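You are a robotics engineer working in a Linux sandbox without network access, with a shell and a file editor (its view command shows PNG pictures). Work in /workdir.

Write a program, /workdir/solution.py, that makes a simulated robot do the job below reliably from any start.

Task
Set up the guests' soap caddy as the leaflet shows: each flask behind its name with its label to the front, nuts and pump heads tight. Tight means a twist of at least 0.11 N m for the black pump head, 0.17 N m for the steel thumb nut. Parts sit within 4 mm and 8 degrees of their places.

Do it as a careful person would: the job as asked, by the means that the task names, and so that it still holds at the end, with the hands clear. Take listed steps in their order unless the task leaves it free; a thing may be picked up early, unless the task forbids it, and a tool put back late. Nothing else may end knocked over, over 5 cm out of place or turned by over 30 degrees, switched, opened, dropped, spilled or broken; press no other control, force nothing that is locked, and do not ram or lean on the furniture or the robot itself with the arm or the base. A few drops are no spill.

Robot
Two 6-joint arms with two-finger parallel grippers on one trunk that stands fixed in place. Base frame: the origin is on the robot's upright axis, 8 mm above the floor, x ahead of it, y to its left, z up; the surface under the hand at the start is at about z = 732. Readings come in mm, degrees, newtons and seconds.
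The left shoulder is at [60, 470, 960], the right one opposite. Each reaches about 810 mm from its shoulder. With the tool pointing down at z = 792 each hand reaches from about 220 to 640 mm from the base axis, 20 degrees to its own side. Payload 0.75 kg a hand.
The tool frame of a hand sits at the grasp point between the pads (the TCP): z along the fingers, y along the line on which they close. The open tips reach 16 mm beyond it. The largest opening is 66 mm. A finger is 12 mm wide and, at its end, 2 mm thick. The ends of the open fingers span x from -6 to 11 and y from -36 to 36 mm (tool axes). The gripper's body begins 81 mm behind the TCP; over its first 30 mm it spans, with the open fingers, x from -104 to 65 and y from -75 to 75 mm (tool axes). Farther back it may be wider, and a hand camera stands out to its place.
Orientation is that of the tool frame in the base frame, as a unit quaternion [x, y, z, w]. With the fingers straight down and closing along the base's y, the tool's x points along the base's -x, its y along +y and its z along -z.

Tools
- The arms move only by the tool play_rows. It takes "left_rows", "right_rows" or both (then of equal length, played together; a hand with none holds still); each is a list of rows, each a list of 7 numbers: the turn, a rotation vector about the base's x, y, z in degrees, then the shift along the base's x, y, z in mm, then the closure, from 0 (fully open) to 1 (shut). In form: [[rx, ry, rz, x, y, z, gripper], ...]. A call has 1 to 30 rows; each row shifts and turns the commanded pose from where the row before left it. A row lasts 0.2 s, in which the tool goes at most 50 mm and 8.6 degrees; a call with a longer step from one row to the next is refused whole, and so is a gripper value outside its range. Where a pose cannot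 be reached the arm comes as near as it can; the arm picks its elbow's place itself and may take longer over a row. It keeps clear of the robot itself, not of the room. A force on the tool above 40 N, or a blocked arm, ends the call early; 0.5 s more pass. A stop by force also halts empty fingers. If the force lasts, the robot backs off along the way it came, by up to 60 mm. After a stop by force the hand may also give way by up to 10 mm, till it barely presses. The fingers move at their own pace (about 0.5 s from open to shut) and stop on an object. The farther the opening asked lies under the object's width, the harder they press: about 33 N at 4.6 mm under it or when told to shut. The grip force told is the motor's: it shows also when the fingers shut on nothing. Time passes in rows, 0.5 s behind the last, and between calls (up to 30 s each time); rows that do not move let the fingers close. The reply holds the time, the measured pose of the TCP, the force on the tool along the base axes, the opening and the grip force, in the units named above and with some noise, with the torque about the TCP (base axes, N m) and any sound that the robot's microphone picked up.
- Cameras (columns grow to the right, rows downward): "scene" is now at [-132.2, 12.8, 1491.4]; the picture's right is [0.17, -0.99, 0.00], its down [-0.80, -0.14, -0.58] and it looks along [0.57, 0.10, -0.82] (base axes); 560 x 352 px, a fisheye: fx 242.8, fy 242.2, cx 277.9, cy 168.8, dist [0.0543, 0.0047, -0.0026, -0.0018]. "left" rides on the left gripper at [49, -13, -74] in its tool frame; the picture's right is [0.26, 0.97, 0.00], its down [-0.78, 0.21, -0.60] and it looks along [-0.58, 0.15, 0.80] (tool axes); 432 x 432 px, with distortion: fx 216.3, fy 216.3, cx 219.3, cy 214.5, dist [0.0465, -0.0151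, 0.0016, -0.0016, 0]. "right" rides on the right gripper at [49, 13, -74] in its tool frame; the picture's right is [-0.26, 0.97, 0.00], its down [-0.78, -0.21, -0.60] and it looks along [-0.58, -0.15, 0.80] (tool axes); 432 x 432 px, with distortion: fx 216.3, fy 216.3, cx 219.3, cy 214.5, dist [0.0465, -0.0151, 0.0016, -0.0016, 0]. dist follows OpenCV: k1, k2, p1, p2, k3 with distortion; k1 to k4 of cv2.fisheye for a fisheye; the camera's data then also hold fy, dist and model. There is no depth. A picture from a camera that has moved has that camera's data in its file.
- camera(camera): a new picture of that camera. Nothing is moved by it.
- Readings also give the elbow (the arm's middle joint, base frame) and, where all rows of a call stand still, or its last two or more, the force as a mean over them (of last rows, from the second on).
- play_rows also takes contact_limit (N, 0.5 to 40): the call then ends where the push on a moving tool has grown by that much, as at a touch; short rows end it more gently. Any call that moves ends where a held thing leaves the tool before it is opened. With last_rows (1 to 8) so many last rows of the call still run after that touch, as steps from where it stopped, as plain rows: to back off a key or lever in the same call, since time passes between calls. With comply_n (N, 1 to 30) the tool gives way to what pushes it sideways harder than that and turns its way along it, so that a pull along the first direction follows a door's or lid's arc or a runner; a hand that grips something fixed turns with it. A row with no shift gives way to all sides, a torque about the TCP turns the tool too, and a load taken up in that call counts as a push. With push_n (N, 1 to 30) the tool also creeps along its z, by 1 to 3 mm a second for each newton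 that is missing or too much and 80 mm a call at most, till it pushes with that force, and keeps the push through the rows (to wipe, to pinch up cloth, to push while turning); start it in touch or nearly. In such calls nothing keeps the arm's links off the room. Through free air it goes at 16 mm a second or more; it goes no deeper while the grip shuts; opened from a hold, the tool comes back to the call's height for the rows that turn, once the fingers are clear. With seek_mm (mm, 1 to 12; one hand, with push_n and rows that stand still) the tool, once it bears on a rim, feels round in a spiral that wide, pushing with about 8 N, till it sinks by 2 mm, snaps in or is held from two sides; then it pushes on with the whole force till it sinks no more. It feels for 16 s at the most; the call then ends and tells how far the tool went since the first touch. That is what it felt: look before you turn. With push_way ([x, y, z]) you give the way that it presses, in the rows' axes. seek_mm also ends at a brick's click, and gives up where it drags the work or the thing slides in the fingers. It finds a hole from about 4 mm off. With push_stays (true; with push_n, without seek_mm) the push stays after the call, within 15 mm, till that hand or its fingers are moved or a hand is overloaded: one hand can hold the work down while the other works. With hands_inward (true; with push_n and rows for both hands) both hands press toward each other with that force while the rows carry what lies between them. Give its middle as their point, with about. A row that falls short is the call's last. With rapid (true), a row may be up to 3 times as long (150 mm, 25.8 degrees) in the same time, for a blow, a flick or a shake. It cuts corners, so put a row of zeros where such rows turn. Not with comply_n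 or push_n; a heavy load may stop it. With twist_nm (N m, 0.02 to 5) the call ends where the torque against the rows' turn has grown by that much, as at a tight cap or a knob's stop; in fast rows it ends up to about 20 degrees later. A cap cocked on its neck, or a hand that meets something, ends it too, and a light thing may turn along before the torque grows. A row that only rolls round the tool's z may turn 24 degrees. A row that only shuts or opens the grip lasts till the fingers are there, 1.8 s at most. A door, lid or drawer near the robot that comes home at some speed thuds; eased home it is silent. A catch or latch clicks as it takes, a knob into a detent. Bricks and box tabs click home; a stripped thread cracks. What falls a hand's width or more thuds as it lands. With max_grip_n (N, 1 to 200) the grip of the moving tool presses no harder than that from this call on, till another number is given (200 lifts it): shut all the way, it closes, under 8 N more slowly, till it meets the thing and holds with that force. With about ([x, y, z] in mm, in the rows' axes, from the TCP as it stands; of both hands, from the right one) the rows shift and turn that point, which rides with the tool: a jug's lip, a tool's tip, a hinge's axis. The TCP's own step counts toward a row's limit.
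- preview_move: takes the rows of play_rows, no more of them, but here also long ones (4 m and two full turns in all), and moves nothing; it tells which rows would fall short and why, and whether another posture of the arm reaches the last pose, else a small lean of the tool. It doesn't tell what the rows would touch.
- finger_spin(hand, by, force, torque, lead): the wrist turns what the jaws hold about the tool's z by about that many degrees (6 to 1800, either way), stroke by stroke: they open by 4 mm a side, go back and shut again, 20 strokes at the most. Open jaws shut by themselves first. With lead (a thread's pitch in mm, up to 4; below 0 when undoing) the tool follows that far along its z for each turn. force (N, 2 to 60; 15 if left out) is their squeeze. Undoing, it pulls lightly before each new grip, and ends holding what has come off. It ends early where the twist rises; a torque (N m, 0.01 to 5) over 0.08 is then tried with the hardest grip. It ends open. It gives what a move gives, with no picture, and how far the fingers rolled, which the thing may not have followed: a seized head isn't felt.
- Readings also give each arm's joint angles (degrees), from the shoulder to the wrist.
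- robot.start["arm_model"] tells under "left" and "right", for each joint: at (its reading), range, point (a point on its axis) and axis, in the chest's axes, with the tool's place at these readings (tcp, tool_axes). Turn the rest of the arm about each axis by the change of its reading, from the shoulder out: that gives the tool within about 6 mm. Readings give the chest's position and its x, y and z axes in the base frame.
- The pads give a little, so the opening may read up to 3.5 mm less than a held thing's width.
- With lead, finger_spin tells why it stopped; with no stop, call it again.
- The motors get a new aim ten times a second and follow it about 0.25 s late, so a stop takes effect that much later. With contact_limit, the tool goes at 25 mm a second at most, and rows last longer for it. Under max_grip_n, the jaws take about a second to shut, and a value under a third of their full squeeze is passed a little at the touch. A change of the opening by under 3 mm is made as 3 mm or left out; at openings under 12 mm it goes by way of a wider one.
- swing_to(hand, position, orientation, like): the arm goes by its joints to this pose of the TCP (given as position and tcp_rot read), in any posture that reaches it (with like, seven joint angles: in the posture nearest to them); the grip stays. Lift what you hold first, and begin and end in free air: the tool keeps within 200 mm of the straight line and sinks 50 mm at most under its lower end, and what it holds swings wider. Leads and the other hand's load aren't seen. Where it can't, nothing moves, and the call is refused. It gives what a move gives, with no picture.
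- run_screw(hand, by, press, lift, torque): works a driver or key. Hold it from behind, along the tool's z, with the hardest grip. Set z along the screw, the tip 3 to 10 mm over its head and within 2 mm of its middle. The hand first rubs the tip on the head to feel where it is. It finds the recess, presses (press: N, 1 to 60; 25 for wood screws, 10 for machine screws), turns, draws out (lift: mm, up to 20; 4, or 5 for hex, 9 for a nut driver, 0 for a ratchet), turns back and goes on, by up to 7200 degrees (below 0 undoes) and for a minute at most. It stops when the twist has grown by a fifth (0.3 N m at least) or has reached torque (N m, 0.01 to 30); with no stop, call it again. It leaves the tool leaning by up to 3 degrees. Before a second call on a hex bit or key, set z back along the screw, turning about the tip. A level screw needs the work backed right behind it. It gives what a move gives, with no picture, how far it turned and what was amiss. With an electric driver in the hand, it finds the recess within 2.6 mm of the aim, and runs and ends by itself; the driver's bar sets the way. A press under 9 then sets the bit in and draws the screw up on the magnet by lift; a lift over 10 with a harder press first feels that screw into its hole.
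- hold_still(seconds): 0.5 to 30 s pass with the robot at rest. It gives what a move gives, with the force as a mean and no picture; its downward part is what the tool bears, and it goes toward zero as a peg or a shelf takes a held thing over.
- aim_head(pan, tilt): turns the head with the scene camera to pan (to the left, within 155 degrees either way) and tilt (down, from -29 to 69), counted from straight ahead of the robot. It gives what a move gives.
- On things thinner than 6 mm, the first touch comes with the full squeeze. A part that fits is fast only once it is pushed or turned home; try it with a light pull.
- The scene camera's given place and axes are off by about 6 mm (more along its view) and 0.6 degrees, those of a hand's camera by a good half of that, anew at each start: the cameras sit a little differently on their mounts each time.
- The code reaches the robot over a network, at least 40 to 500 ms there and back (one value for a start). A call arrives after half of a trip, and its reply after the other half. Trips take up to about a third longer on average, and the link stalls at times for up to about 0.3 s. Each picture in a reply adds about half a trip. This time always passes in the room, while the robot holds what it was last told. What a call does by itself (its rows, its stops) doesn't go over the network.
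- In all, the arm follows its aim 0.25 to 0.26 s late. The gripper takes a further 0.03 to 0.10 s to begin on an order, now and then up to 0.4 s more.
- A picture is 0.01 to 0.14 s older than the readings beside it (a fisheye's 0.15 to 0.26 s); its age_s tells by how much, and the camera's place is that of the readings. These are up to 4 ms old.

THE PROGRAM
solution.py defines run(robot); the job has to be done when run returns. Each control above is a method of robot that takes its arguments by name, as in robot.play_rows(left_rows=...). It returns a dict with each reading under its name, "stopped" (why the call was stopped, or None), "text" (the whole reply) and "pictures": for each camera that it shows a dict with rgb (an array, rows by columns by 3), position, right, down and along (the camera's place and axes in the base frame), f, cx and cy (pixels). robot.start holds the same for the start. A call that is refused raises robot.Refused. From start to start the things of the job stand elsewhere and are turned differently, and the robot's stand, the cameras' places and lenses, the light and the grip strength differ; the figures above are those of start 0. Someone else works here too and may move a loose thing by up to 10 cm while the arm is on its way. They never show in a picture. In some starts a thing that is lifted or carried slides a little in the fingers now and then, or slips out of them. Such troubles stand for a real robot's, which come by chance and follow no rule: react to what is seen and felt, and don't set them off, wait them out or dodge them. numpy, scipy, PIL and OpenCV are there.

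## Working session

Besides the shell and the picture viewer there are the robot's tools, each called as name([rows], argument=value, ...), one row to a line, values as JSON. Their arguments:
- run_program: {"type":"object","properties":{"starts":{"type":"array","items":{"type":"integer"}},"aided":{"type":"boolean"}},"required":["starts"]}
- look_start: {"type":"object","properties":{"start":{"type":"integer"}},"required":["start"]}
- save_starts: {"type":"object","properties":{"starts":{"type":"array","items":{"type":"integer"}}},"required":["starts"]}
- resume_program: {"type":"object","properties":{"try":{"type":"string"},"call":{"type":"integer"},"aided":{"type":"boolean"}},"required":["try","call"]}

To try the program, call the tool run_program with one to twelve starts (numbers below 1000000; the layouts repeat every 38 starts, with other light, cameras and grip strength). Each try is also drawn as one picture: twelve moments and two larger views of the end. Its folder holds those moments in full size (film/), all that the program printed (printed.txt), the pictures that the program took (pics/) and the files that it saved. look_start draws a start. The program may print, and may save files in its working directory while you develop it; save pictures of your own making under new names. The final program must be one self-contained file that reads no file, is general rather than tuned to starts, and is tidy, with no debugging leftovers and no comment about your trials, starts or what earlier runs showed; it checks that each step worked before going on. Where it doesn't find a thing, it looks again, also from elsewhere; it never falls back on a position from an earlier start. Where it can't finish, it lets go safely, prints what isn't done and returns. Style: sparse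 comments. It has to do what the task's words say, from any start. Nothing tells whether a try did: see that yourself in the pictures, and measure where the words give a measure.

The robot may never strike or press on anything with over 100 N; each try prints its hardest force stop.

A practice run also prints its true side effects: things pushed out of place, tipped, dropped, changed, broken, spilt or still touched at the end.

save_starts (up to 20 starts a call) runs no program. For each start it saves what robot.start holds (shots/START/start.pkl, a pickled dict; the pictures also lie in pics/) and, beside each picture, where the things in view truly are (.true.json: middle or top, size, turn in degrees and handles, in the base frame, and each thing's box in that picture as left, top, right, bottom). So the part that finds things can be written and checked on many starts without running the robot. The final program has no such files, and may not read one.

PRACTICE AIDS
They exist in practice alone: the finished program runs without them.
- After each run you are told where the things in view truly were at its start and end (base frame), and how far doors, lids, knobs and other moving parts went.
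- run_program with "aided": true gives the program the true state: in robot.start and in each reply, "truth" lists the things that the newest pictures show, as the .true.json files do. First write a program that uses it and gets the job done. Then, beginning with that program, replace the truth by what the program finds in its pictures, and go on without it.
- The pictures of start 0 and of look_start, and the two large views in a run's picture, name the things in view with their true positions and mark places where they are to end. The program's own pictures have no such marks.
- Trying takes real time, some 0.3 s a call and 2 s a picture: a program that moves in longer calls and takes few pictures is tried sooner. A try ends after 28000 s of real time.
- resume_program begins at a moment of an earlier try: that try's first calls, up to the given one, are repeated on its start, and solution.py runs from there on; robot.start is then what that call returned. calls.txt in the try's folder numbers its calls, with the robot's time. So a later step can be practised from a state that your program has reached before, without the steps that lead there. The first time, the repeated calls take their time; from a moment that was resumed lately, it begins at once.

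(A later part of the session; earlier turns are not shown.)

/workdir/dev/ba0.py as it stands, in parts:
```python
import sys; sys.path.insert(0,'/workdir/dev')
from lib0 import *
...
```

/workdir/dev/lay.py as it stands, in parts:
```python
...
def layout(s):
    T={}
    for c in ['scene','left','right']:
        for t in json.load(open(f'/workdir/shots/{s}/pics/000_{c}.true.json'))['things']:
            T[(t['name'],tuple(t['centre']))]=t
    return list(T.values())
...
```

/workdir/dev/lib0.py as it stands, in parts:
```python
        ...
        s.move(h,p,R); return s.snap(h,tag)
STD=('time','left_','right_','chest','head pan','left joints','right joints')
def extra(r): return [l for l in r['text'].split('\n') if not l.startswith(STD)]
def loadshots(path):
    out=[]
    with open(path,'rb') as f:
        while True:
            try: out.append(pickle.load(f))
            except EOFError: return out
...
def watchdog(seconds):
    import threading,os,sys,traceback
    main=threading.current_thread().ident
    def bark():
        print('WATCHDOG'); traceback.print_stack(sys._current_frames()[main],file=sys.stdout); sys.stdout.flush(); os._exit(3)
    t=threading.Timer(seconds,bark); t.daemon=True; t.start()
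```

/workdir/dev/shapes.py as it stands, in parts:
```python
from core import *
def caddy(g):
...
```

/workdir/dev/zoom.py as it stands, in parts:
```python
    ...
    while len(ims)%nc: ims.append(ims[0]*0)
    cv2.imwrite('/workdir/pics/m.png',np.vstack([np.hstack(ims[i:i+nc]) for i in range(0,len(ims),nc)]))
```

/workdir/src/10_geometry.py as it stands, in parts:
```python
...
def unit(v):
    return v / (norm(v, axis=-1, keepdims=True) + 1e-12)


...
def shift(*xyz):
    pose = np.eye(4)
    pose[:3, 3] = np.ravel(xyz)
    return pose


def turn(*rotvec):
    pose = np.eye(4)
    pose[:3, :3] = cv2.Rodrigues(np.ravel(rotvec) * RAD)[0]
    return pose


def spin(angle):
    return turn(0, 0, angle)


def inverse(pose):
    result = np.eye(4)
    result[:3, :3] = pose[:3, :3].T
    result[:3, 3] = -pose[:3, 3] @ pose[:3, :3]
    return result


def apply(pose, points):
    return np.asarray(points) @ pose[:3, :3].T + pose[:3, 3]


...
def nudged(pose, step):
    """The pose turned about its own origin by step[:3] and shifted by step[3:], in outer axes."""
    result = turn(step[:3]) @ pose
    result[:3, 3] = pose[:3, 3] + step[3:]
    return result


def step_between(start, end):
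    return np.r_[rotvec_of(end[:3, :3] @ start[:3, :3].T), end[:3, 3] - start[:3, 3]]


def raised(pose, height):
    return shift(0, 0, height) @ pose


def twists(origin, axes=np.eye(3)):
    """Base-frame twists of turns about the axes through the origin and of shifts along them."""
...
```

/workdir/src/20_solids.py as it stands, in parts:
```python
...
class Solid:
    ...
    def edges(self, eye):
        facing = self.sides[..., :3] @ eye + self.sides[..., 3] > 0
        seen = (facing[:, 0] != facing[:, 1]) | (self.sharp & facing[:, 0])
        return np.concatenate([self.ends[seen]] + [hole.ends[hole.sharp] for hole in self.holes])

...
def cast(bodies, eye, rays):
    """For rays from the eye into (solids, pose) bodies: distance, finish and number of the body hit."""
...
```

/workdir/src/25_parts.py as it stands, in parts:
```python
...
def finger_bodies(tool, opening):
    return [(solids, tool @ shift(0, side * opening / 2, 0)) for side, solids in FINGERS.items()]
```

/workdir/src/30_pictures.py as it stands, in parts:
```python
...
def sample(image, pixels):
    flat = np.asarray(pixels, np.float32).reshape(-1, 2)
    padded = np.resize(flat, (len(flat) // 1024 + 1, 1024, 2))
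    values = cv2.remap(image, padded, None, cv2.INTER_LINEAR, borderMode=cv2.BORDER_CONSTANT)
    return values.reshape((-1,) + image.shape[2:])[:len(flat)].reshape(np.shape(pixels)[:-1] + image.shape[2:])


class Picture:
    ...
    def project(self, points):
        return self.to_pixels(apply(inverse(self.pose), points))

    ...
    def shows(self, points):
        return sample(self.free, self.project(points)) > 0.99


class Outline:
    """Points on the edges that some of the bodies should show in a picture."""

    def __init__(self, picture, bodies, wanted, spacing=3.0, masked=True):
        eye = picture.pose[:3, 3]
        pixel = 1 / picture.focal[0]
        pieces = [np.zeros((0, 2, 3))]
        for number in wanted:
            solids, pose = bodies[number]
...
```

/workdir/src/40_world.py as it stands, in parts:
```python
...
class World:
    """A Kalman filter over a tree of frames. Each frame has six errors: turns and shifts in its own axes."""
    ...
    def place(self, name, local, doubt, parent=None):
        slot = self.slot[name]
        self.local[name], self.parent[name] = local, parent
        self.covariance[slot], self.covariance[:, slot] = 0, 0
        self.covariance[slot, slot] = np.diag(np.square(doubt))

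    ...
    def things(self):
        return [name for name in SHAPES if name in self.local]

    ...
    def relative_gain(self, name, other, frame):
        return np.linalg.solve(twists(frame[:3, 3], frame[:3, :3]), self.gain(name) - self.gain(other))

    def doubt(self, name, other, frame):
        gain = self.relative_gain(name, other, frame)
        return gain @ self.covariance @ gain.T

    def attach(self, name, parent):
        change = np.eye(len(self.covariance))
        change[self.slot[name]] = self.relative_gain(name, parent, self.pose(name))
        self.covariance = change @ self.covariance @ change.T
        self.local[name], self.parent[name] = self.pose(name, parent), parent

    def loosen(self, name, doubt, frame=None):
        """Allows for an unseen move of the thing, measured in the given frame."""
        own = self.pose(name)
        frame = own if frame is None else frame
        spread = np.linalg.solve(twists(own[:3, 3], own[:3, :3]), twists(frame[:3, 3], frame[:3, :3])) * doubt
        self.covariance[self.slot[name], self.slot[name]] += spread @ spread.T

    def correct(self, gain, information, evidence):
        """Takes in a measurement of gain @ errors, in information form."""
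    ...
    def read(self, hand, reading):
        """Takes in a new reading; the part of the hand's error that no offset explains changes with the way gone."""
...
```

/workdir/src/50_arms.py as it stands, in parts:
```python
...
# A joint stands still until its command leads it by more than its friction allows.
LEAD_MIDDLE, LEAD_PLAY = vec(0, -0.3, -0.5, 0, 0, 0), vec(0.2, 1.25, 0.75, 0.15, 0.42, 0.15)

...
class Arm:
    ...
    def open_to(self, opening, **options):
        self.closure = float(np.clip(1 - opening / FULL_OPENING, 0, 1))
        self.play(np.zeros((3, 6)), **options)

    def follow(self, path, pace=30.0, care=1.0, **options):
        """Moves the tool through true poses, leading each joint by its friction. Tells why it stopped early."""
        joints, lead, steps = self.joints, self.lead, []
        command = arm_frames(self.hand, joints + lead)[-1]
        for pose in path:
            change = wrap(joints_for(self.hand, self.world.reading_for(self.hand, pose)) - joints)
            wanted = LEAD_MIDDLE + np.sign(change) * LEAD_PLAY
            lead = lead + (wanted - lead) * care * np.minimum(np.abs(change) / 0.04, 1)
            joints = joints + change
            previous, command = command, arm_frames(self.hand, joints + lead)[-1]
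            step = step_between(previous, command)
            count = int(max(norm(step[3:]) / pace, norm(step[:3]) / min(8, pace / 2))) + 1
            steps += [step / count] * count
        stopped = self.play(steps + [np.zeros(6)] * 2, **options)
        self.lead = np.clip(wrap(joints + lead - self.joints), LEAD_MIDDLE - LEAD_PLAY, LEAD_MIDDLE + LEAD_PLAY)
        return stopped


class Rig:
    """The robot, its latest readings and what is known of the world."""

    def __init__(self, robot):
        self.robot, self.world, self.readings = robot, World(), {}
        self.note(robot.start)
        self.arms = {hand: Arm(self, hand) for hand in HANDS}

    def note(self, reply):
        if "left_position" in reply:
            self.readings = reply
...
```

```bash
cd /workdir && cp -r src src_old1 && python - <<'E'
p='/workdir/src/30_pictures.py'; s=open(p).read()
a=s.index('class Outline:')
s=s[:a].rstrip()+'''

    def cover(self, bodies, rim):
        hidden = np.zeros(self.free.shape, np.uint8)
        for solids, pose in bodies:
            for solid in solids:
                local = apply(inverse(self.pose) @ pose, solid.points)
                pixels = local[:, :2] / np.maximum(local[:, 2:], 1) * self.focal * 1.015 + self.centre
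                cv2.fillConvexPoly(hidden, cv2.convexHull(pixels.round().astype(np.int32)), 1)
        self.free *= 1 - cv2.dilate(hidden, np.ones((2 * rim + 1,) * 2))


class Outline:
    """Points on the edges that the first of the bodies should show in a picture."""

    def __init__(self, picture, bodies, count=1):
        eye, pixel = picture.pose[:3, 3], 1 / picture.focal[0]
        ends = np.concatenate([apply(pose, solid.edges(apply(inverse(pose), eye)))
                               for solids, pose in bodies[:count] for solid in solids if solid.drawn])
        lengths = norm(unit(ends[:, 0] - eye) - unit(ends[:, 1] - eye), axis=1) / pixel
        self.spacing = np.clip(lengths.sum() / 700, 1.5, 5)
        marks = np.arange(self.spacing / 2, lengths.sum() - 1e-6, self.spacing)
        edge = np.searchsorted(np.cumsum(lengths), marks)
        ways = ends[edge, 0] - ends[edge, 1]
        points = ends[edge, 1] + ways * ((np.cumsum(lengths)[edge] - marks) / lengths[edge])[:, None]
        keep = picture.shows(points)
        points, ways = points[keep], ways[keep]
        rays = unit(points - eye)
        across = unit(np.cross(rays, ways))
        probes = np.concatenate([unit(rays + k * pixel * across) for k in (0, -1, 1)])
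        depth, finish, _ = (k.reshape(3, -1) for k in cast(bodies, eye, probes))
        keep = (depth[0] > norm(points - eye, axis=1) - 1.5) & (finish[1] != finish[2])
        before, after = TONES[finish[1, keep]], TONES[finish[2, keep]]
        brighter = (after[:, 0] > before[:, 1]) * 1.0 - (before[:, 0] > after[:, 1])
        self.contrast = np.c_[brighter, 1.5 * unit(after[:, 2:] - before[:, 2:])].astype(np.float32)
        self.shiny = np.isin(finish[1:, keep], [FINISHES.index("silver"), FINISHES.index("post")]).any(0)
        self.picture, self.points = picture, points[keep]
        self.pixels = picture.project(self.points)
        self.motion = np.stack([picture.project(self.points + 0.01 * k) - self.pixels for k in np.eye(3)], axis=2) * 100
        along = unit(np.einsum("nij,nj->ni", self.motion, ways[keep]))
        self.normals = np.c_[-along[:, 1], along[:, 0]].astype(np.float32)
        pull = np.einsum("ni,nij->nj", self.normals, self.motion)
        self.by_twist = np.c_[np.cross(self.points, pull), pull]

    def response(self, offsets, chosen=slice(None)):
        """How well the picture shows each point's edge at its pixel + offsets[..., point, :]."""
        dx, dy = (sample(slope, self.pixels[chosen] + offsets) for slope in self.picture.slopes)
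        nx, ny, contrast = self.normals[chosen, :1], self.normals[chosen, 1:], self.contrast[chosen]
        across, along = dx * nx + dy * ny, dy * nx - dx * ny
        strength, askew = (np.einsum("...nc,nc->...n", k, contrast) for k in (across, along))
        strength = np.maximum(strength, 0)
        either_way = np.clip(np.abs(across[..., 0]) - np.abs(along[..., 0]), 0, 1.5 * strength + self.shiny[chosen])
        return strength + either_way * (contrast[:, 0] == 0), np.abs(askew)

    def candidates(self, reach):
        """Offsets along the normals of up to four edges near each point, and their credibility."""
        steps = np.arange(-reach - 0.5, reach + 0.6, 0.5)
        strength, askew = (k.T for k in self.response(steps[:, None, None] * self.normals))
        left, middle, right = strength[:, :-2], strength[:, 1:-1], strength[:, 2:]
        clear = np.maximum(middle - askew[:, 1:-1] - self.picture.grain, 0) * ((middle >= left) & (middle > right))
        offsets = steps[1:-1] + np.clip(0.25 * (right - left) / np.maximum(2 * middle - left - right, 1e-9), -0.3, 0.3)
        credit = clear / (clear + self.picture.grain + 0.15 * clear.max(1, keepdims=True))
        best = np.argsort(-credit, axis=1)[:, :4]
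        return np.take_along_axis(offsets, best, 1), np.take_along_axis(credit, best, 1)

    def search(self, spread):
        """The best match among the twists spread @ z, where z is standard normal."""
        chosen, rng = slice(None, None, len(self.points) // 130 + 1), np.random.default_rng(0)
        levers = np.cross(np.eye(3), self.points[chosen, None]).transpose(0, 2, 1)
        moves = np.concatenate([self.motion[chosen] @ levers, self.motion[chosen]], axis=2) @ spread
        _, sizes, ways = np.linalg.svd(moves.reshape(-1, 6) / np.sqrt(len(moves)), full_matrices=False)
        if sizes[0] < 1.3:
            return np.zeros(6)
        ways, sizes = ways[sizes > 0.6], sizes[sizes > 0.6]
        cell = 1.5 if sizes[0] > 8 else 1.0
        half = int(min(3 * sizes[0] + 3, 60) / cell)
        grid = np.stack(np.mgrid[-half:half + 1, -half:half + 1], axis=-1) * cell
        strength, askew = self.response(grid[:, :, None], chosen)
        clear = np.maximum(strength - 1.5 * askew - self.picture.grain, 0)
        table = (clear / (clear + 0.03)).astype(np.float32)
        moves = (moves @ ways.T / cell).astype(np.float32)
        tries = np.r_[np.zeros((1, len(sizes))), rng.normal(size=(int(min(60 * sizes[0] ** 2, 6000)), len(sizes))) * 1.2]
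        for slack, kept in ((3, 60), (1, 30), (0, 15), (0, 1)):
            slack = min(slack, int(sizes[0] / 3))
            loose = cv2.dilate(table, np.ones((2 * slack + 1,) * 2)).reshape(table.shape)
            i, j = (np.clip(np.rint(tries @ moves[:, k].T).astype(int) + half, 0, 2 * half) for k in (0, 1))
            score = loose[i, j, np.arange(len(moves))].mean(1) - 0.004 * np.sum(tries ** 2, axis=1)
            best = tries[np.argsort(-score)[:kept]]
            jitter = np.minimum((slack + 0.7) * cell / sizes, 1) / np.sqrt(len(sizes)) * 1.3
            tries = np.r_[best, np.repeat(best, 30, axis=0) + rng.normal(size=(30 * len(best), len(sizes))) * jitter]
        return best[0] @ ways


class Match:
    """Fits the first bodies to a picture's edges by a move of the frame, whose covariance is doubt."""

    def __init__(self, picture, bodies, frame, doubt, count=1):
        self.score, self.length, self.pose, self.surprise = 0.0, 0.0, frame, 0.0
        root, axes = np.linalg.cholesky(doubt + 1e-6 * np.eye(6)), twists(frame[:3, 3], frame[:3, :3])
        outline = Outline(picture, bodies, count)
        if len(outline.points) < 8:
            return
        z = outline.search(axes @ root)
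        for reach, widths in ((4, (1.8, 1.5, 1.2, 1.0)), (2, (0.9, 0.8, 0.7, 0.7))):
            moved = frame @ nudged(np.eye(4), root @ z) @ inverse(frame)
            outline = Outline(picture, [(s, moved @ pose) for s, pose in bodies[:count]] + bodies[count:], count)
            if len(outline.points) < 8:
                return
            offsets, credit = outline.candidates(reach)
            slopes = outline.by_twist @ twists((moved @ frame)[:3, 3], frame[:3, :3])
            offsets = offsets + (slopes @ root @ z)[:, None]
            for width in widths:
                shares = credit * np.exp(-0.5 * ((offsets - (slopes @ root @ z)[:, None]) / width) ** 2)
                total = shares.sum(1)
                self.agreement = total / (total + 0.15)
                # Neighbouring points err alike, so a whole outline counts as a few dozen measurements.
                weights = self.agreement / (0.6 * width) ** 2 * min(outline.spacing / 8, 30 / len(total))
                self.information = slopes.T @ (slopes * weights[:, None])
                self.evidence = slopes.T @ (weights * (shares * offsets).sum(1) / (total + 1e-9))
                z = np.linalg.solve(np.eye(6) + root.T @ self.information @ root, root.T @ self.evidence)
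        self.outline, self.pose, self.surprise = outline, frame @ nudged(np.eye(4), root @ z), norm(z)
        self.score, self.length = self.agreement.mean(), len(outline.points) * outline.spacing
'''
s=s.replace('''        return sample(self.free, self.project(points)) > 0.99''','''        ahead = unit(points - self.pose[:3, 3]) @ self.pose[:3, 2] > 0.4
        return ahead & (sample(self.free, self.project(points)) > 0.99)''')
open(p,'w').write(s)
p='/workdir/src/50_arms.py'; s=open(p).read()
s+='''
    def bodies(self, first=None):
        names = sorted(self.world.things(), key=lambda name: name != first)
        return [(SHAPES[name], self.world.pose(name)) for name in names]

    def picture(self, camera):
        world, name = self.world, camera + " camera"
        picture = Picture(camera, self.call("camera", camera=camera)["pictures"][camera], self.white.get(camera))
        if camera in HANDS:
            world.read(camera, picture.pose @ inverse(CAMERA_MOUNT[camera]))
            picture.pose = world.pose(name)
            picture.cover(finger_bodies(world.pose(camera), self.arms[camera].opening), 3)
        else:
            world.place(name, picture.pose, (0.6, 0.6, 0.6, 5, 5, 8))
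        return picture

    def gauge_camera(self, hand):
        """Finds a hand camera's place on its mount from the fingers in its picture."""
        world, name = self.world, hand + " camera"
        picture = Picture(hand, self.call("camera", camera=hand)["pictures"][hand])
        picture.pose, tool = world.pose(name), world.pose(hand)
        match = Match(picture, finger_bodies(tool, self.arms[hand].opening), tool, world.doubt(hand, name, tool), 2)
        if match.score > 0.3:
            world.correct(world.relative_gain(hand, name, tool), match.information, match.evidence)
        return match.score > 0.3

    def match(self, picture, name):
        camera, pose = picture.camera + " camera", self.world.pose(name)
        picture.pose = self.world.pose(camera)
        return Match(picture, self.bodies(name), pose, self.world.doubt(name, camera, pose))

    def accept(self, picture, name, match):
        camera = picture.camera + " camera"
        gain = self.world.relative_gain(name, camera, self.world.pose(name))
        self.world.correct(gain, match.information, match.evidence)
        picture.pose = self.world.pose(camera)

    def look(self, camera, names):
        picture, matches = self.picture(camera), {}
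        for name in names:
            matches[name] = match = self.match(picture, name)
            if match.score > 0.35 and match.length > 20:
                self.accept(picture, name, match)
        return picture, matches
'''
s=s.replace("self.robot, self.world, self.readings = robot, World(), {}","self.robot, self.world, self.readings, self.white = robot, World(), {}, {}")
s=s.replace('''        return stopped

''','''        return stopped

    def settle(self, goal, point=(0, 0, 0), within=0.7, tries=6, **options):
        """Brings a point of the tool's frame over its place at the goal."""
        for _ in range(tries):
            miss = apply(goal, point) - apply(self.tool, point)
            turned = norm(step_between(self.tool, goal)[:3])
            if norm(miss[:2]) < within and abs(miss[2]) < 3 * within and turned < within:
                return True
            self.follow([goal], care=0.8, **options)
        return False

''',1)
s=s.replace("vec(0.2, 1.25, 0.75, 0.15, 0.42, 0.15)","vec(0.15, 1.2, 0.7, 0.1, 0.35, 0.05)")
open(p,'w').write(s)
E
mv dev/core.py dev/core_old.py; sed -i 's#/workdir/src/#/workdir/src_old1/#' dev/core_old.py; sed -i 's/from core import/from core_old import/' dev/shapes.py
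cat > dev/core.py <<'E'
import glob,sys,os
os.environ.setdefault('OPENBLAS_NUM_THREADS','1')
sys.path.insert(0,'/workdir/dev')
import pickle,time,json
from lib0 import loadshots,scatter,watchdog,extra
for _f in sorted(glob.glob('/workdir/src/*.py')):
    exec(compile(open(_f).read(),_f,'exec'))
np.set_printoptions(suppress=True,linewidth=200,precision=1)
cv2.setNumThreads(1)
def rundir(k): return sorted(glob.glob(f'/workdir/runs/{k}*'))[-1]
def draw(pic,marks=(),size=(432,432),roi=None,gam=0.6,text=''):
    im=(255*(pic.rgb[...,::-1]/255.)**gam).astype(np.uint8).copy()
    m=(pic.free<.5); im[m,0]=np.minimum(im[m,0].astype(int)+25,255)
    H,W=im.shape[:2]; x0,y0,x1,y1=0,0,W,H
    if roi is not None:
        lo,hi=roi.min(0),roi.max(0); c=(lo+hi)/2; asp=size[0]/size[1]; w=min(max(hi[0]-lo[0]+16,(hi[1]-lo[1]+16)*asp),W,H*asp); h=w/asp
        x0=int(np.clip(c[0]-w/2,0,W-w)); y0=int(np.clip(c[1]-h/2,0,H-h)); x1=x0+int(w); y1=y0+int(h)
    sc=np.array(size)/[x1-x0,y1-y0]
    im=cv2.resize(im[y0:y1,x0:x1],size,interpolation=cv2.INTER_CUBIC)
    for px,good in marks:
        for p,g in zip(px,good):
            q=((p-[x0,y0]+.5)*sc-.5)
            cv2.circle(im,(int(q[0]*8),int(q[1]*8)),8 if sc[0]>2.2 else 3,(0,255,0) if g>.3 else (0,0,255),-1,cv2.LINE_AA,3)
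    if not pic.fisheye: im=im[::-1,::-1].copy()
    for i,t in enumerate(text.split('\n')):
        cv2.putText(im,t,(3,14+15*i),0,.45,(0,0,0),3); cv2.putText(im,t,(3,14+15*i),0,.45,(0,255,255),1)
    return im
def montage(ims,nc,fn='/workdir/pics/m.png'):
    ims=list(ims)
    while len(ims)%nc: ims.append(ims[0]*0)
    cv2.imwrite(fn,np.vstack([np.hstack(ims[i:i+nc]) for i in range(0,len(ims),nc)]))
KIND={'black bottle caddy':'caddy','steel drip dish':'dish','silver lock plate':'plate','grey plate rest':'rest','grey drying stand':'stand','teal shampoo flask':'teal flask','pink conditioner flask':'pink flask','orange shower gel flask':'orange flask','steel thumb nut':'nut','black pump head':'pump'}
def tpose(t):
    p=shift(*t['centre'])@spin(t['yaw'])
    return p@shift(0,7,25) if 'pump' in t['name'] else p@shift(0,0,-t['size'][2]/2)
def true_poses(T):
    out={}; n={'nut':list(NUTS),'pump':list(PUMPS)}
    for t in T:
        k=KIND.get(t['name'])
        if k: out[n[k].pop(0) if k in n else k]=tpose(t)
    return out
E
cat > dev/harness.py <<'E'
from core import *
import core
class DevRig(Rig):
    n=0; calls=0; truth=None
    def call(self,control,**k):
        r=super().call(control,**k); self.calls+=1; self.last=r
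        if r.get('truth'): self.truth=r['truth']
        if control!='camera' and (r['stopped'] or extra(r)): print('   [%d]'%self.calls,control,r['stopped'],extra(r))
        return r
    def look(self,camera,names,tag=''):
        t0=time.process_time(); pic,M=super().look(camera,names); w=self.world; out=[]
        for k,m in M.items():
            s=f'{k} {m.score:.2f}/{m.length:.0f}/{m.surprise:.1f}'
            c=[tpose(t) for t in self.truth or [] if KIND.get(t['name'],'?') in k]
            if c:
                e=min((step_between(p,w.pose(k)) for p in c),key=lambda e:norm(e[3:])); s+=f' e{e[2:]}'
            out.append(s)
        print(f'#{self.n} [{self.calls}] {camera} {tag}',' | '.join(out),f'{time.process_time()-t0:.1f}s')
        pickle.dump(dict(n=self.n,tag=tag,hand=camera,pic=self.last['pictures'][camera],pose=pic.pose,free=pic.free>.5,truth=self.truth,poses={k:w.pose(k) for k in w.local},
            marks=[(m.outline.pixels,m.agreement) for m in M.values() if m.length]),open('shots.pkl','ab'))
        self.n+=1
        return pic,M
    def st(self,h,tag=''):
        r=self.readings; print(f'  [{self.calls}]',tag,'t',r['time'],h,self.world.pose(h)[:3,3],'F',r[h+'_wrist_force'],'T',r[h+'_torque'],'w',r[h+'_grip_width'],r[h+'_grip_force'])
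    def seed(self,start):
        from lay import layout
        w=self.world; P=true_poses(layout(start%38)); z=P['caddy'][2,3]; w.local['table']=shift(0,0,z)
        for k,p in P.items(): w.place(k,shift(0,0,-z)@p,(.05,.05,2,4,4,.1),'table')
E
cat > dev/show.py <<'E'
from core import *
S=loadshots(rundir(sys.argv[1])+'/shots.pkl'); idx=eval(sys.argv[2]); sz=int(sys.argv[3]) if len(sys.argv)>3 else 432; nc=int(sys.argv[4]) if len(sys.argv)>4 else 4; opt=sys.argv[5] if len(sys.argv)>5 else ''
ims=[]
for i in idx:
    if i>=len(S): break
    s=S[i]; p=Picture(s['hand'],s['pic']); p.free=s['free']*1.
    roi=np.concatenate([m[0] for m in s['marks']]) if 'z' in opt and s['marks'] else np.array([[130,110],[310,290]]) if 'c' in opt else None
    ims.append(draw(p,[] if 'n' in opt else s['marks'],(sz,sz),roi,text=f"{s['n']} {s['tag']}"))
montage(ims,nc); print(len(S))
E
cat > solution.py <<'E'
import sys; sys.path.insert(0,'/workdir/dev')
from harness import *
def run(robot):
    watchdog(600)
    rig=DevRig(robot); w=rig.world; rig.seed(34)
    for h in HANDS: rig.arms[h].follow([shift(300,350*SIDE[h],1080)@DOWNWARD])
    h='right'; a=rig.arms[h]
    print(rig.gauge_camera(h),step_between(CAMERA_MOUNT[h],w.local[h+' camera']))
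    a.follow([shift(380,-120,1030)@DOWNWARD]); rig.look(h,['caddy','plate','stand',*PUMPS,*NUTS])
    nut=min(NUTS,key=lambda n:w.pose(n)[0,3])
    at=lambda n,p,yaw=45:shift(apply(w.pose(n),p))@spin(yaw)@DOWNWARD@shift(-3.8,0,0)
    a.follow([at(nut,(0,0,270),0),at(nut,(0,0,110),0)]); rig.look(h,['caddy','stand',nut])
    a.open_to(45); a.follow([at(nut,(0,0,50),0)]); rig.look(h,['stand',nut])
    a.settle(at(nut,(0,0,35),0)); a.follow([at(nut,(0,0,21),0)],care=.8); a.settle(at(nut,(0,0,21),0)); rig.look(h,['stand',nut]); rig.st(h)
    a.open_to(0); rig.st(h,'shut'); w.loosen(nut,(1,1,1,2,2,.5)); w.attach(nut,h); print(w.local[nut][:3,3])
    a.follow([raised(a.tool,60)]); rig.look(h,[nut]); print(w.local[nut][:3,3],w.local[nut][:3,2]*57)
    a.follow([raised(a.tool,160)])
    def over(z):
        g=at('caddy',(112,ROW,z)); return shift(apply(w.pose('caddy'),(112,ROW,z))-apply(g,w.local[nut][:3,3]))@g
    a.follow([over(200)]); rig.look(h,['caddy',nut])
    a.follow([over(165)]); rig.look(h,['caddy',nut])
    a.settle(over(153)); rig.look(h,['caddy',nut])
    for z in(149,146,143,140,137):
        a.follow([over(z)],care=.8); rig.st(h); print(w.pose(nut,'caddy')[:3,3])
    rig.look(h,['caddy',nut])
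    for i in range(4):
        rig.call('finger_spin',hand=h,by=360,force=20,torque=.25,lead=1.25); rig.st(h,'spin'); print(w.pose(nut,'caddy')[:3,3],a.joints); rig.look(h,['caddy']); print([t for t in rig.truth if 'nut' in t['name'] and t['centre'][2]>800])
    a.open_to(60); a.follow([raised(a.tool,80)]); rig.look(h,['caddy'])
E
```

```text
(no output)
```

run_program(starts=[34], aided=true)

```text
start 34: the program ran to its end; ended at 71 s after 53 calls; force stops 7, the hardest at 47 N; side effects: none; picture: runs/012_start34/film.png
truly, at the start (base frame, mm): black bottle caddy middle [417.0, 27.0, 810.0], turned -89.0 degrees; steel drip dish middle [554.0, 308.0, 744.0], turned 65.0 degrees; teal shampoo flask middle [431.0, 326.0, 808.0], turned -109.0 degrees; pink conditioner flask middle [525.0, 449.0, 808.0], turned -116.0 degrees; orange shower gel flask middle [331.0, 259.0, 808.0], turned 41.0 degrees; silver lock plate middle [239.0, 15.0, 754.0], turned -93.0 degrees; steel thumb nut middle [443.0, -138.0, 745.0], turned -40.0 degrees; steel thumb nut middle [347.0, -292.0, 745.0], turned -5.0 degrees; black pump head middle [426.0, -210.0, 826.0], turned -86.0 degrees; black pump head middle [430.0, -271.0, 826.0], turned -86.0 degrees; black pump head middle [434.0, -333.0, 826.0], turned -86.0 degrees; grey drying stand middle [437.0, -271.0, 794.0], turned -86.0 degrees; grey plate rest middle [239.0, 15.0, 744.0], turned -93.0 degrees
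truly, at the end (base frame, mm): black bottle caddy middle [417.0, 27.0, 810.0], turned -89.0 degrees; steel drip dish middle [554.0, 308.0, 744.0], turned 65.0 degrees; teal shampoo flask middle [431.0, 326.0, 808.0], turned -109.0 degrees; pink conditioner flask middle [525.0, 449.0, 808.0], turned -116.0 degrees; orange shower gel flask middle [331.0, 259.0, 808.0], turned 41.0 degrees; silver lock plate middle [239.0, 15.0, 754.0], turned -93.0 degrees; steel thumb nut middle [443.0, -138.0, 745.0], turned -40.0 degrees; black pump head middle [426.0, -209.0, 826.0], turned -86.0 degrees; black pump head middle [429.0, -271.0, 826.0], turned -80.0 degrees; black pump head middle [434.0, -333.0, 826.0], turned -86.0 degrees; grey drying stand middle [437.0, -270.0, 794.0], turned -86.0 degrees; grey plate rest middle [239.0, 15.0, 744.0], turned -93.0 degrees; notebook middle [715.0, -291.0, 744.0], turned -10.0 degrees
, 1.4] T [-0.15, 0.07, -0.02] w 0.0 25.4
[112.6  24.6 139.8]
   [39] play_rows None ['stops so far: 7, the hardest at 47 N']
  [39]  t 54.0 right [461.7 -51.9 929.2] F [11.7, 10.4, 1.2] T [-0.13, 0.15, 0.0] w 0.0 24.6
[111.8  26.1 142.8]
   [40] play_rows None ['stops so far: 7, the hardest at 47 N']
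  [40]  t 55.3 right [460.9 -52.2 927.3] F [7.0, 6.7, -0.7] T [-0.02, -0.03, -0.03] w 0.0 25.3
[112.1  25.1 140.8]
   [41] play_rows None ['stops so far: 7, the hardest at 47 N']
  [41]  t 56.6 right [461.  -52.4 924. ] F [12.9, 12.9, 1.3] T [-0.14, 0.12, 0.02] w 0.0 24.9
[112.1  25.  137.5]
#8 [42] right  caddy 0.59/1955/2.0 e[ 0.8 -1.  -0.5  1. ] | second nut 0.19/170/2.6 e[ 81.7   1.9  53.8 138.7] 0.1s
   [43] finger_spin the jaws are shut, and hold nothing ['stops so far: 7, the hardest at 47 N', 'fingers rolled: 0.0', 'strokes: 0', 'stopped: the jaws are shut, and hold nothing']
  [43] spin t 59.2 right [461.2 -51.8 924.2] F [12.8, 12.4, 2.0] T [-0.18, 0.11, 0.01] w 0.0 25.4
[111.4  25.4 137.5] [46.3 55.  26.3  0.4 97.5  0.3]
#9 [44] right  caddy 0.60/1970/0.6 e[ 0.8 -1.  -0.5  1. ] 0.0s
[]
   [45] finger_spin the jaws are shut, and hold nothing ['stops so far: 7, the hardest at 47 N', 'fingers rolled: 0.0', 'strokes: 0', 'stopped: the jaws are shut, and hold nothing']
  [45] spin t 61.7 right [461.3 -51.7 924.2] F [11.8, 13.8, 1.2] T [-0.15, 0.09, 0.01] w 0.0 25.0
[111.3  25.5 137.5] [46.3 55.  26.3  0.4 97.5  0.3]
#10 [46] right  caddy 0.60/1975/0.4 e[ 0.8 -1.  -0.5  1. ] 0.0s
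[]
   [47] finger_spin the jaws are shut, and hold nothing ['stops so far: 7, the hardest at 47 N', 'fingers rolled: 0.0', 'strokes: 0', 'stopped: the jaws are shut, and hold nothing']
  [47] spin t 64.3 right [461.4 -51.6 924.1] F [11.9, 13.5, 1.0] T [-0.18, 0.05, -0.03] w 0.0 25.0
[111.2  25.6 137.4] [46.3 55.  26.3  0.4 97.5  0.3]
#11 [48] right  caddy 0.60/2000/0.3 e[ 0.8 -1.  -0.5  1. ] 0.0s
[]
   [49] finger_spin the jaws are shut, and hold nothing ['stops so far: 7, the hardest at 47 N', 'fingers rolled: 0.0', 'strokes: 0', 'stopped: the jaws are shut, and hold nothing']
  [49] spin t 67.0 right [461.4 -51.6 924.1] F [12.1, 13.5, 0.8] T [-0.19, 0.14, -0.01] w 0.0 25.0
[111.2  25.7 137.4] [46.3 55.  26.3  0.4 97.5  0.3]
#12 [50] right  caddy 0.61/2000/0.2 e[ 0.8 -1.1 -0.5  1. ] 0.0s
[]
   [51] play_rows None ['stops so far: 7, the hardest at 47 N']
   [52] play_rows None ['stops so far: 7, the hardest at 47 N']
#13 [53] right  caddy 0.53/1476/0.8 e[ 0.8 -1.1 -0.5  1.3] 0.0s
```

```bash
cd /workdir/dev && sed -i "s/STD=('time',/STD=('stops so far','stopped','time',/" lib0.py && grep -v "None \['stops" ../runs/012*/printed.txt | head -30 | cut -c1-420; timeout 60 python show.py 012 "range(8)"
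```

```text
True [-0.  -0.2  0.3 -0.   2.5  0. ]
#0 [5] right  caddy 0.56/1666/0.9 e[ 0.6 -0.6 -0.8 -0.5] | plate 0.00/0/0.0 e[-0.  -0.  -0.  -0.5] | stand 0.73/445/2.1 e[-0.1  0.4 -0.3 -0.5] | first pump 0.74/110/1.0 e[-0.6 -0.2  0.  -0.5] | second pump 0.79/68/0.3 e[ 0.   0.6 -0.2 -0.5] | third pump 0.77/86/0.6 e[ 0.   1.3 -0.  -0.5] | first nut 0.79/50/0.6 e[ 0.  -2.1 -0.3 -0.5] | second nut 0.80/42/0.0 e[ 0.   0.1  0.1 -0.5] 0.3s
#1 [7] right  caddy 0.00/0/0.0 e[ 0.7 -0.7 -0.3  0.4] | stand 0.70/633/1.6 e[-0.1  0.5 -0.2  0.4] | second nut 0.71/99/1.7 e[-0.2 -0.4 -0.2  0.3] 0.1s
#2 [10] right  stand 0.58/457/1.4 e[-0.   0.8 -0.3  1.1] | second nut 0.64/124/3.8 e[ 0.1 -0.8 -0.4  1. ] 0.0s
   [11] play_rows stopped in row 3 (right hand): the force on the tool passed its limit at 40 N (the readings are from after the stop); the commanded pose is now the measured one ['stops so far: 1, the hardest at 40 N', 'stopped in row 3 (right hand): the force on the tool passed its limit at 40 N (the readings are from after the stop); the commanded pose is now the measured one']
   [13] play_rows stopped in row 3 (right hand): the force on the tool passed its limit at 41 N (the readings are from after the stop); the commanded pose is now the measured one ['stops so far: 2, the hardest at 41 N', 'stopped in row 3 (right hand): the force on the tool passed its limit at 41 N (the readings are from after the stop); the commanded pose is now the measured one']
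   [15] play_rows stopped in row 3 (right hand): the force on the tool passed its limit at 40 N (the readings are from after the stop); the commanded pose is now the measured one ['stops so far: 3, the hardest at 41 N', 'stopped in row 3 (right hand): the force on the tool passed its limit at 40 N (the readings are from after the stop); the commanded pose is now the measured one']
   [17] play_rows stopped in row 3 (right hand): the force on the tool passed its limit at 45 N (the readings are from after the stop); the commanded pose is now the measured one ['stops so far: 4, the hardest at 45 N', 'stopped in row 3 (right hand): the force on the tool passed its limit at 45 N (the readings are from after the stop); the commanded pose is now the measured one']
   [19] play_rows stopped in row 2 (right hand): the force on the tool passed its limit at 44 N (the readings are from after the stop); the commanded pose is now the measured one ['stops so far: 5, the hardest at 45 N', 'stopped in row 2 (right hand): the force on the tool passed its limit at 44 N (the readings are from after the stop); the commanded pose is now the measured one']
   [21] play_rows stopped in row 3 (right hand): the force on the tool passed its limit at 45 N (the readings are from after the stop); the commanded pose is now the measured one ['stops so far: 6, the hardest at 45 N', 'stopped in row 3 (right hand): the force on the tool passed its limit at 45 N (the readings are from after the stop); the commanded pose is now the measured one']
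   [23] play_rows stopped in row 3 (right hand): the force on the tool passed its limit at 47 N (the readings are from after the stop); the commanded pose is now the measured one ['stops so far: 7, the hardest at 47 N', 'stopped in row 3 (right hand): the force on the tool passed its limit at 47 N (the readings are from after the stop); the commanded pose is now the measured one']
#3 [24] right  stand 0.53/441/2.1 e[ 0.1  1.  -1.4  1.8] | second nut 0.58/147/1.4 e[ 0.7 -0.5 -0.4  1.7] 0.1s
  [24]  t 34.1 right [ 375.5 -284.1  791.3] F [1.6, 1.0, 4.6] T [-0.04, -0.33, -0.01] w 45.0 0.1
  [25] shut t 36.0 right [ 375.8 -284.6  791.3] F [-2.1, -2.3, 2.6] T [0.2, -0.47, -0.01] w 0.0 25.5
[ 34.4 -11.3  48.7]
#4 [27] right  second nut 0.02/147/0.9 e[ 0.6  9.3  4.6 71.3] 0.1s
[ 34.4 -11.3  48.7] [ -5.9   3.2 -56.6]
#5 [30] right  caddy 0.60/1889/1.8 e[ 0.8 -0.8 -0.3  1.1] | second nut 0.12/171/0.9 e[ 81.5  -9.7  44.4 192.7] 0.1s
#6 [32] right  caddy 0.59/1925/0.9 e[ 0.8 -0.8 -0.4  0.9] | second nut 0.12/172/1.3 e[ 81.9   0.   51.9 164.3] 0.1s
#7 [36] right  caddy 0.58/1955/0.8 e[ 0.8 -0.8 -0.4  0.8] | second nut 0.16/174/2.2 e[ 81.7   2.2  53.7 155. ] 0.1s
  [37]  t 51.4 right [460.5 -53.5 929.6] F [-2.8, -3.9, -3.1] T [0.17, -0.07, 0.02] w 0.0 25.0
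[113.8  24.  143.7]
  [38]  t 52.6 right [461.  -52.4 925.8] F [9.5, 9.5, 1.4] T [-0.15, 0.07, -0.02] w 0.0 25.4
[112.6  24.6 139.8]
  [39]  t 54.0 right [461.7 -51.9 929.2] F [11.7, 10.4, 1.2] T [-0.13, 0.15, 0.0] w 0.0 24.6
[111.8  26.1 142.8]
  [40]  t 55.3 right [460.9 -52.2 927.3] F [7.0, 6.7, -0.7] T [-0.02, -0.03, -0.03] w 0.0 25.3
[112.1  25.1 140.8]
  [41]  t 56.6 right [461.  -52.4 924. ] F [12.9, 12.9, 1.3] T [-0.14, 0.12, 0.02] w 0.0 24.9
[112.1  25.  137.5]
14
```

View /workdir/pics/m.png

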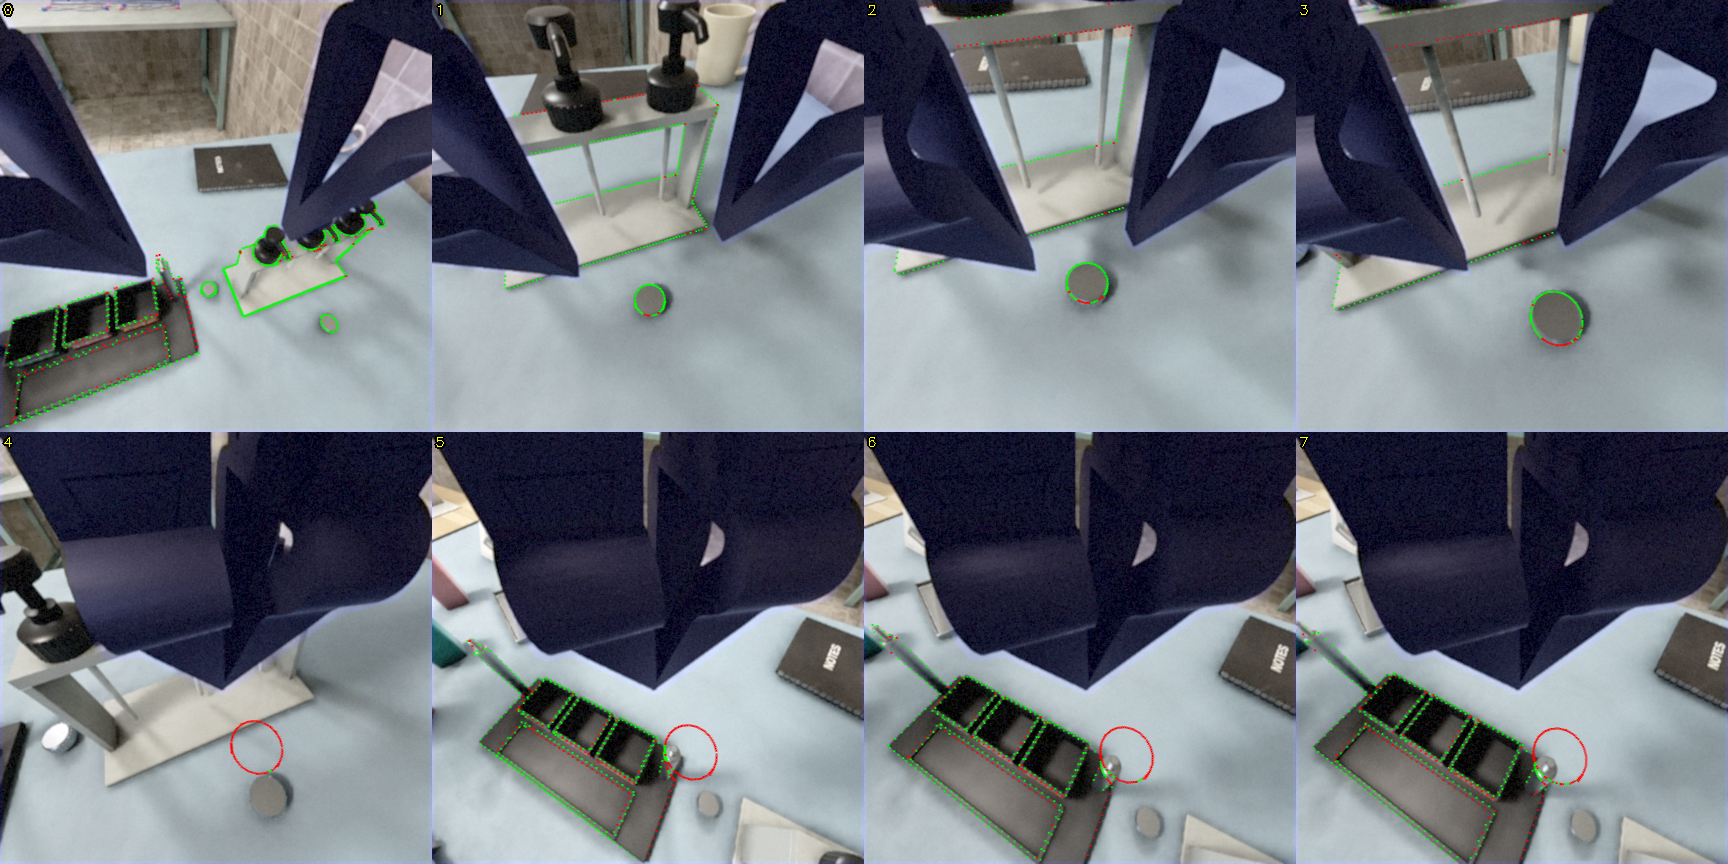

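```bash
cd /workdir && cat > solution.py <<'E'
import sys; sys.path.insert(0,'/workdir/dev')
from harness import *
def run(robot):
    watchdog(600)
    rig=DevRig(robot); w=rig.world; rig.seed(34)
    for h in HANDS: rig.arms[h].follow([shift(300,350*SIDE[h],1080)@DOWNWARD]); rig.gauge_camera(h)
    l=rig.arms['left']; l.follow([shift(380,150,1030)@DOWNWARD]); rig.look('left',['caddy','plate',*FLASKS])
    l.follow([shift(330,190,1050)@spin(-80)@turn(0,-55,0)@DOWNWARD])
    h='right'; a=rig.arms[h]
    a.follow([shift(380,-120,1030)@DOWNWARD]); rig.look(h,['caddy','plate','stand',*PUMPS,*NUTS])
    for yaw in(0,90,180,-90):
        a.follow([shift(340,-40,970)@spin(y)@DOWNWARD for y in ((90,0,yaw) if yaw<0 else (yaw,))]); rig.look(h,['caddy','plate']); rig.look('left',['caddy','plate'],'grip')
    l.follow([shift(300,350,1080)@DOWNWARD])
    a.follow([shift(340,-150,1040)@DOWNWARD])
    nut=min(NUTS,key=lambda n:w.pose(n)[0,3])
    at=lambda n,p,yaw=45:shift(apply(w.pose(n),p))@spin(yaw)@DOWNWARD
    Y=175
    a.follow([at(nut,(0,0,270),90),at(nut,(0,0,270),Y),at(nut,(0,0,110),Y)]); rig.look(h,['caddy','stand',nut])
    a.open_to(45)
    if a.follow([at(nut,(0,0,50),Y)],pace=10): return
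    rig.look(h,['stand',nut])
    a.settle(at(nut,(0,0,35),Y)); a.follow([at(nut,(0,0,21),Y)],care=.8); a.settle(at(nut,(0,0,21),Y)); rig.look(h,['stand',nut]); rig.st(h)
    a.open_to(0); rig.st(h,'shut'); w.loosen(nut,(1,1,1,2,2,.5)); w.attach(nut,h); print(w.local[nut][:3,3])
    a.follow([raised(a.tool,60)]); rig.look(h,[nut]); print(w.local[nut][:3,3],w.local[nut][:3,2]*57)
    a.follow([raised(a.tool,160)])
    def over(z):
        g=at('caddy',(112,ROW,z)); return shift(apply(w.pose('caddy'),(112,ROW,z))-apply(g,w.local[nut][:3,3]))@g
    a.follow([over(200)]); rig.look(h,['caddy',nut])
    a.follow([over(165)]); rig.look(h,['caddy',nut])
    a.settle(over(153)); rig.look(h,['caddy',nut])
    for z in(149,146,143,140,137):
        a.follow([over(z)],care=.8); rig.st(h); print(w.pose(nut,'caddy')[:3,3])
    rig.look(h,['caddy',nut])
    for i in range(4):
        rig.call('finger_spin',hand=h,by=360,force=20,torque=.25,lead=1.25); rig.st(h,'spin'); print(w.pose(nut,'caddy')[:3,3],a.joints); rig.look(h,['caddy']); print([t for t in rig.truth if 'nut' in t['name'] and t['centre'][2]>800])
    a.open_to(60); a.follow([raised(a.tool,80)]); rig.look(h,['caddy'])
E
```

```text
(no output)
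```

run_program(starts=[34], aided=true)

```text
start 34: the program ran to its end; ended at 128 s after 67 calls; force stops 0; side effects: none; picture: runs/013_start34/film.png
truly, at the start (base frame, mm): black bottle caddy middle [417.0, 27.0, 810.0], turned -89.0 degrees; steel drip dish middle [554.0, 308.0, 744.0], turned 65.0 degrees; teal shampoo flask middle [431.0, 326.0, 808.0], turned -109.0 degrees; pink conditioner flask middle [525.0, 449.0, 808.0], turned -116.0 degrees; orange shower gel flask middle [331.0, 259.0, 808.0], turned 41.0 degrees; silver lock plate middle [239.0, 15.0, 754.0], turned -93.0 degrees; steel thumb nut middle [443.0, -138.0, 745.0], turned -40.0 degrees; steel thumb nut middle [347.0, -292.0, 745.0], turned -5.0 degrees; black pump head middle [426.0, -210.0, 826.0], turned -86.0 degrees; black pump head middle [430.0, -271.0, 826.0], turned -86.0 degrees; black pump head middle [434.0, -333.0, 826.0], turned -86.0 degrees; grey drying stand middle [437.0, -271.0, 794.0], turned -86.0 degrees; grey plate rest middle [239.0, 15.0, 744.0], turned -93.0 degrees
truly, at the end (base frame, mm): black bottle caddy middle [417.0, 27.0, 810.0], turned -89.0 degrees; steel drip dish middle [554.0, 308.0, 744.0], turned 65.0 degrees; teal shampoo flask middle [431.0, 326.0, 808.0], turned -109.0 degrees; pink conditioner flask middle [525.0, 449.0, 808.0], turned -116.0 degrees; orange shower gel flask middle [331.0, 259.0, 808.0], turned 41.0 degrees; silver lock plate middle [239.0, 15.0, 754.0], turned -93.0 degrees; steel thumb nut middle [459.0, -153.0, 745.0], turned -50.0 degrees; steel thumb nut middle [363.0, -169.0, 745.0], turned -107.0 degrees; black pump head middle [426.0, -210.0, 826.0], turned -86.0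 degrees; black pump head middle [430.0, -271.0, 826.0], turned -86.0 degrees; black pump head middle [434.0, -333.0, 826.0], turned -86.0 degrees; grey drying stand middle [437.0, -271.0, 794.0], turned -86.0 degrees; grey plate rest middle [239.0, 15.0, 744.0], turned -93.0 degrees; notebook middle [715.0, -291.0, 744.0], turned -10.0 degrees
.15, 0.13, 0.07] w 22.7 32.7
[-0.5  0.8 21.2]
#13 [42] right  second nut 0.77/104/1.0 e[-0.3 -0.2  0.4 -4.7] 0.1s
[-0.6  0.3 21.1] [  1.   -0.4 -57. ]
#14 [45] right  caddy 0.54/1685/0.9 e[ 0.1  0.2 -0.3 -4.3] | second nut 0.72/105/2.9 e[-0.8  0.  -0.9 -6.7] 0.1s
#15 [47] right  caddy 0.53/1515/0.4 e[ 0.1  0.2 -0.3 -4.2] | second nut 0.64/126/1.6 e[-1.   0.1 -0.7 -6.8] 0.0s
#16 [50] right  caddy 0.53/1575/0.6 e[ 0.1  0.2 -0.4 -4.3] | second nut 0.63/123/1.1 e[-0.5  0.3 -0.6 -6.8] 0.1s
  [51]  t 84.3 right [443.1 -87.  894.5] F [7.7, 7.9, -0.2] T [-0.07, 0.05, -0.06] w 22.5 33.1
[113.3  23.9 141. ]
  [52]  t 85.6 right [442.2 -87.  897.7] F [-6.3, -5.1, -3.4] T [0.16, -0.1, 0.05] w 22.5 33.4
[113.4  23.1 144.2]
  [53]  t 86.9 right [444.8 -84.6 901.8] F [-7.8, -6.9, -0.6] T [-0.15, 0.13, -0.04] w 22.5 33.1
[110.9  25.9 148.3]
  [54]  t 88.2 right [445.7 -84.6 896.2] F [4.6, 4.8, 8.4] T [-0.21, 0.1, 0.01] w 22.5 32.8
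[110.7  26.8 142.7]
  [55]  t 89.5 right [445.9 -84.2 895.8] F [2.6, 3.3, 10.5] T [0.07, 0.08, 0.0] w 22.3 33.0
[110.3  27.2 142.3]
#17 [56] right  caddy 0.56/1595/0.7 e[ 0.1  0.2 -0.4 -4.3] | second nut 0.16/126/0.6 e[-0.1 -1.1 -1.1 -7.7] 0.0s
   [57] finger_spin the grip shut on nothing ['heard: thud', 'fingers rolled: 150.0', 'strokes: 2']
  [57] spin t 116.3 right [442.4 -87.7 893.2] F [0.4, 1.0, 0.9] T [-0.01, -0.09, 0.0] w 0.7 0.1
[116.1  22.9 139.8] [ 45.1  40.9  57.7   0.4  80.5 144.1]
#18 [58] right  caddy 0.64/945/1.2 e[ 0.1  0.2 -0.3 -4.3] 0.0s
[]
   [59] finger_spin the jaws are shut, and hold nothing ['fingers rolled: 0.0', 'strokes: 0']
  [59] spin t 118.8 right [442.3 -88.5 893.4] F [0.9, 0.5, 0.0] T [0.05, -0.09, -0.03] w 0.7 0.0
[116.9  22.7 139.9] [ 45.1  40.9  57.7   0.4  80.5 144.1]
#19 [60] right  caddy 0.65/955/0.8 e[ 0.1  0.2 -0.3 -4.3] 0.0s
[]
   [61] finger_spin the jaws are shut, and hold nothing ['fingers rolled: 0.0', 'strokes: 0']
  [61] spin t 121.4 right [442.1 -88.7 893.4] F [1.5, -0.2, -0.3] T [0.05, -0.1, 0.0] w 0.7 0.0
[117.1  22.6 139.9] [ 45.1  40.9  57.7   0.4  80.5 144.1]
#20 [62] right  caddy 0.64/955/0.6 e[ 0.1  0.2 -0.3 -4.3] 0.0s
[]
   [63] finger_spin the jaws are shut, and hold nothing ['fingers rolled: 0.0', 'strokes: 0']
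  [63] spin t 123.9 right [442.  -88.7 893.4] F [0.8, 0.8, 0.5] T [0.04, -0.1, -0.03] w 0.7 0.1
[117.1  22.5 139.9] [ 45.1  40.9  57.7   0.4  80.5 144.1]
#21 [64] right  caddy 0.64/955/0.4 e[ 0.1  0.2 -0.3 -4.3] 0.0s
[]
#22 [67] right  caddy 0.51/965/0.5 e[ 0.2  0.2 -0.3 -4.2] 0.0s
```

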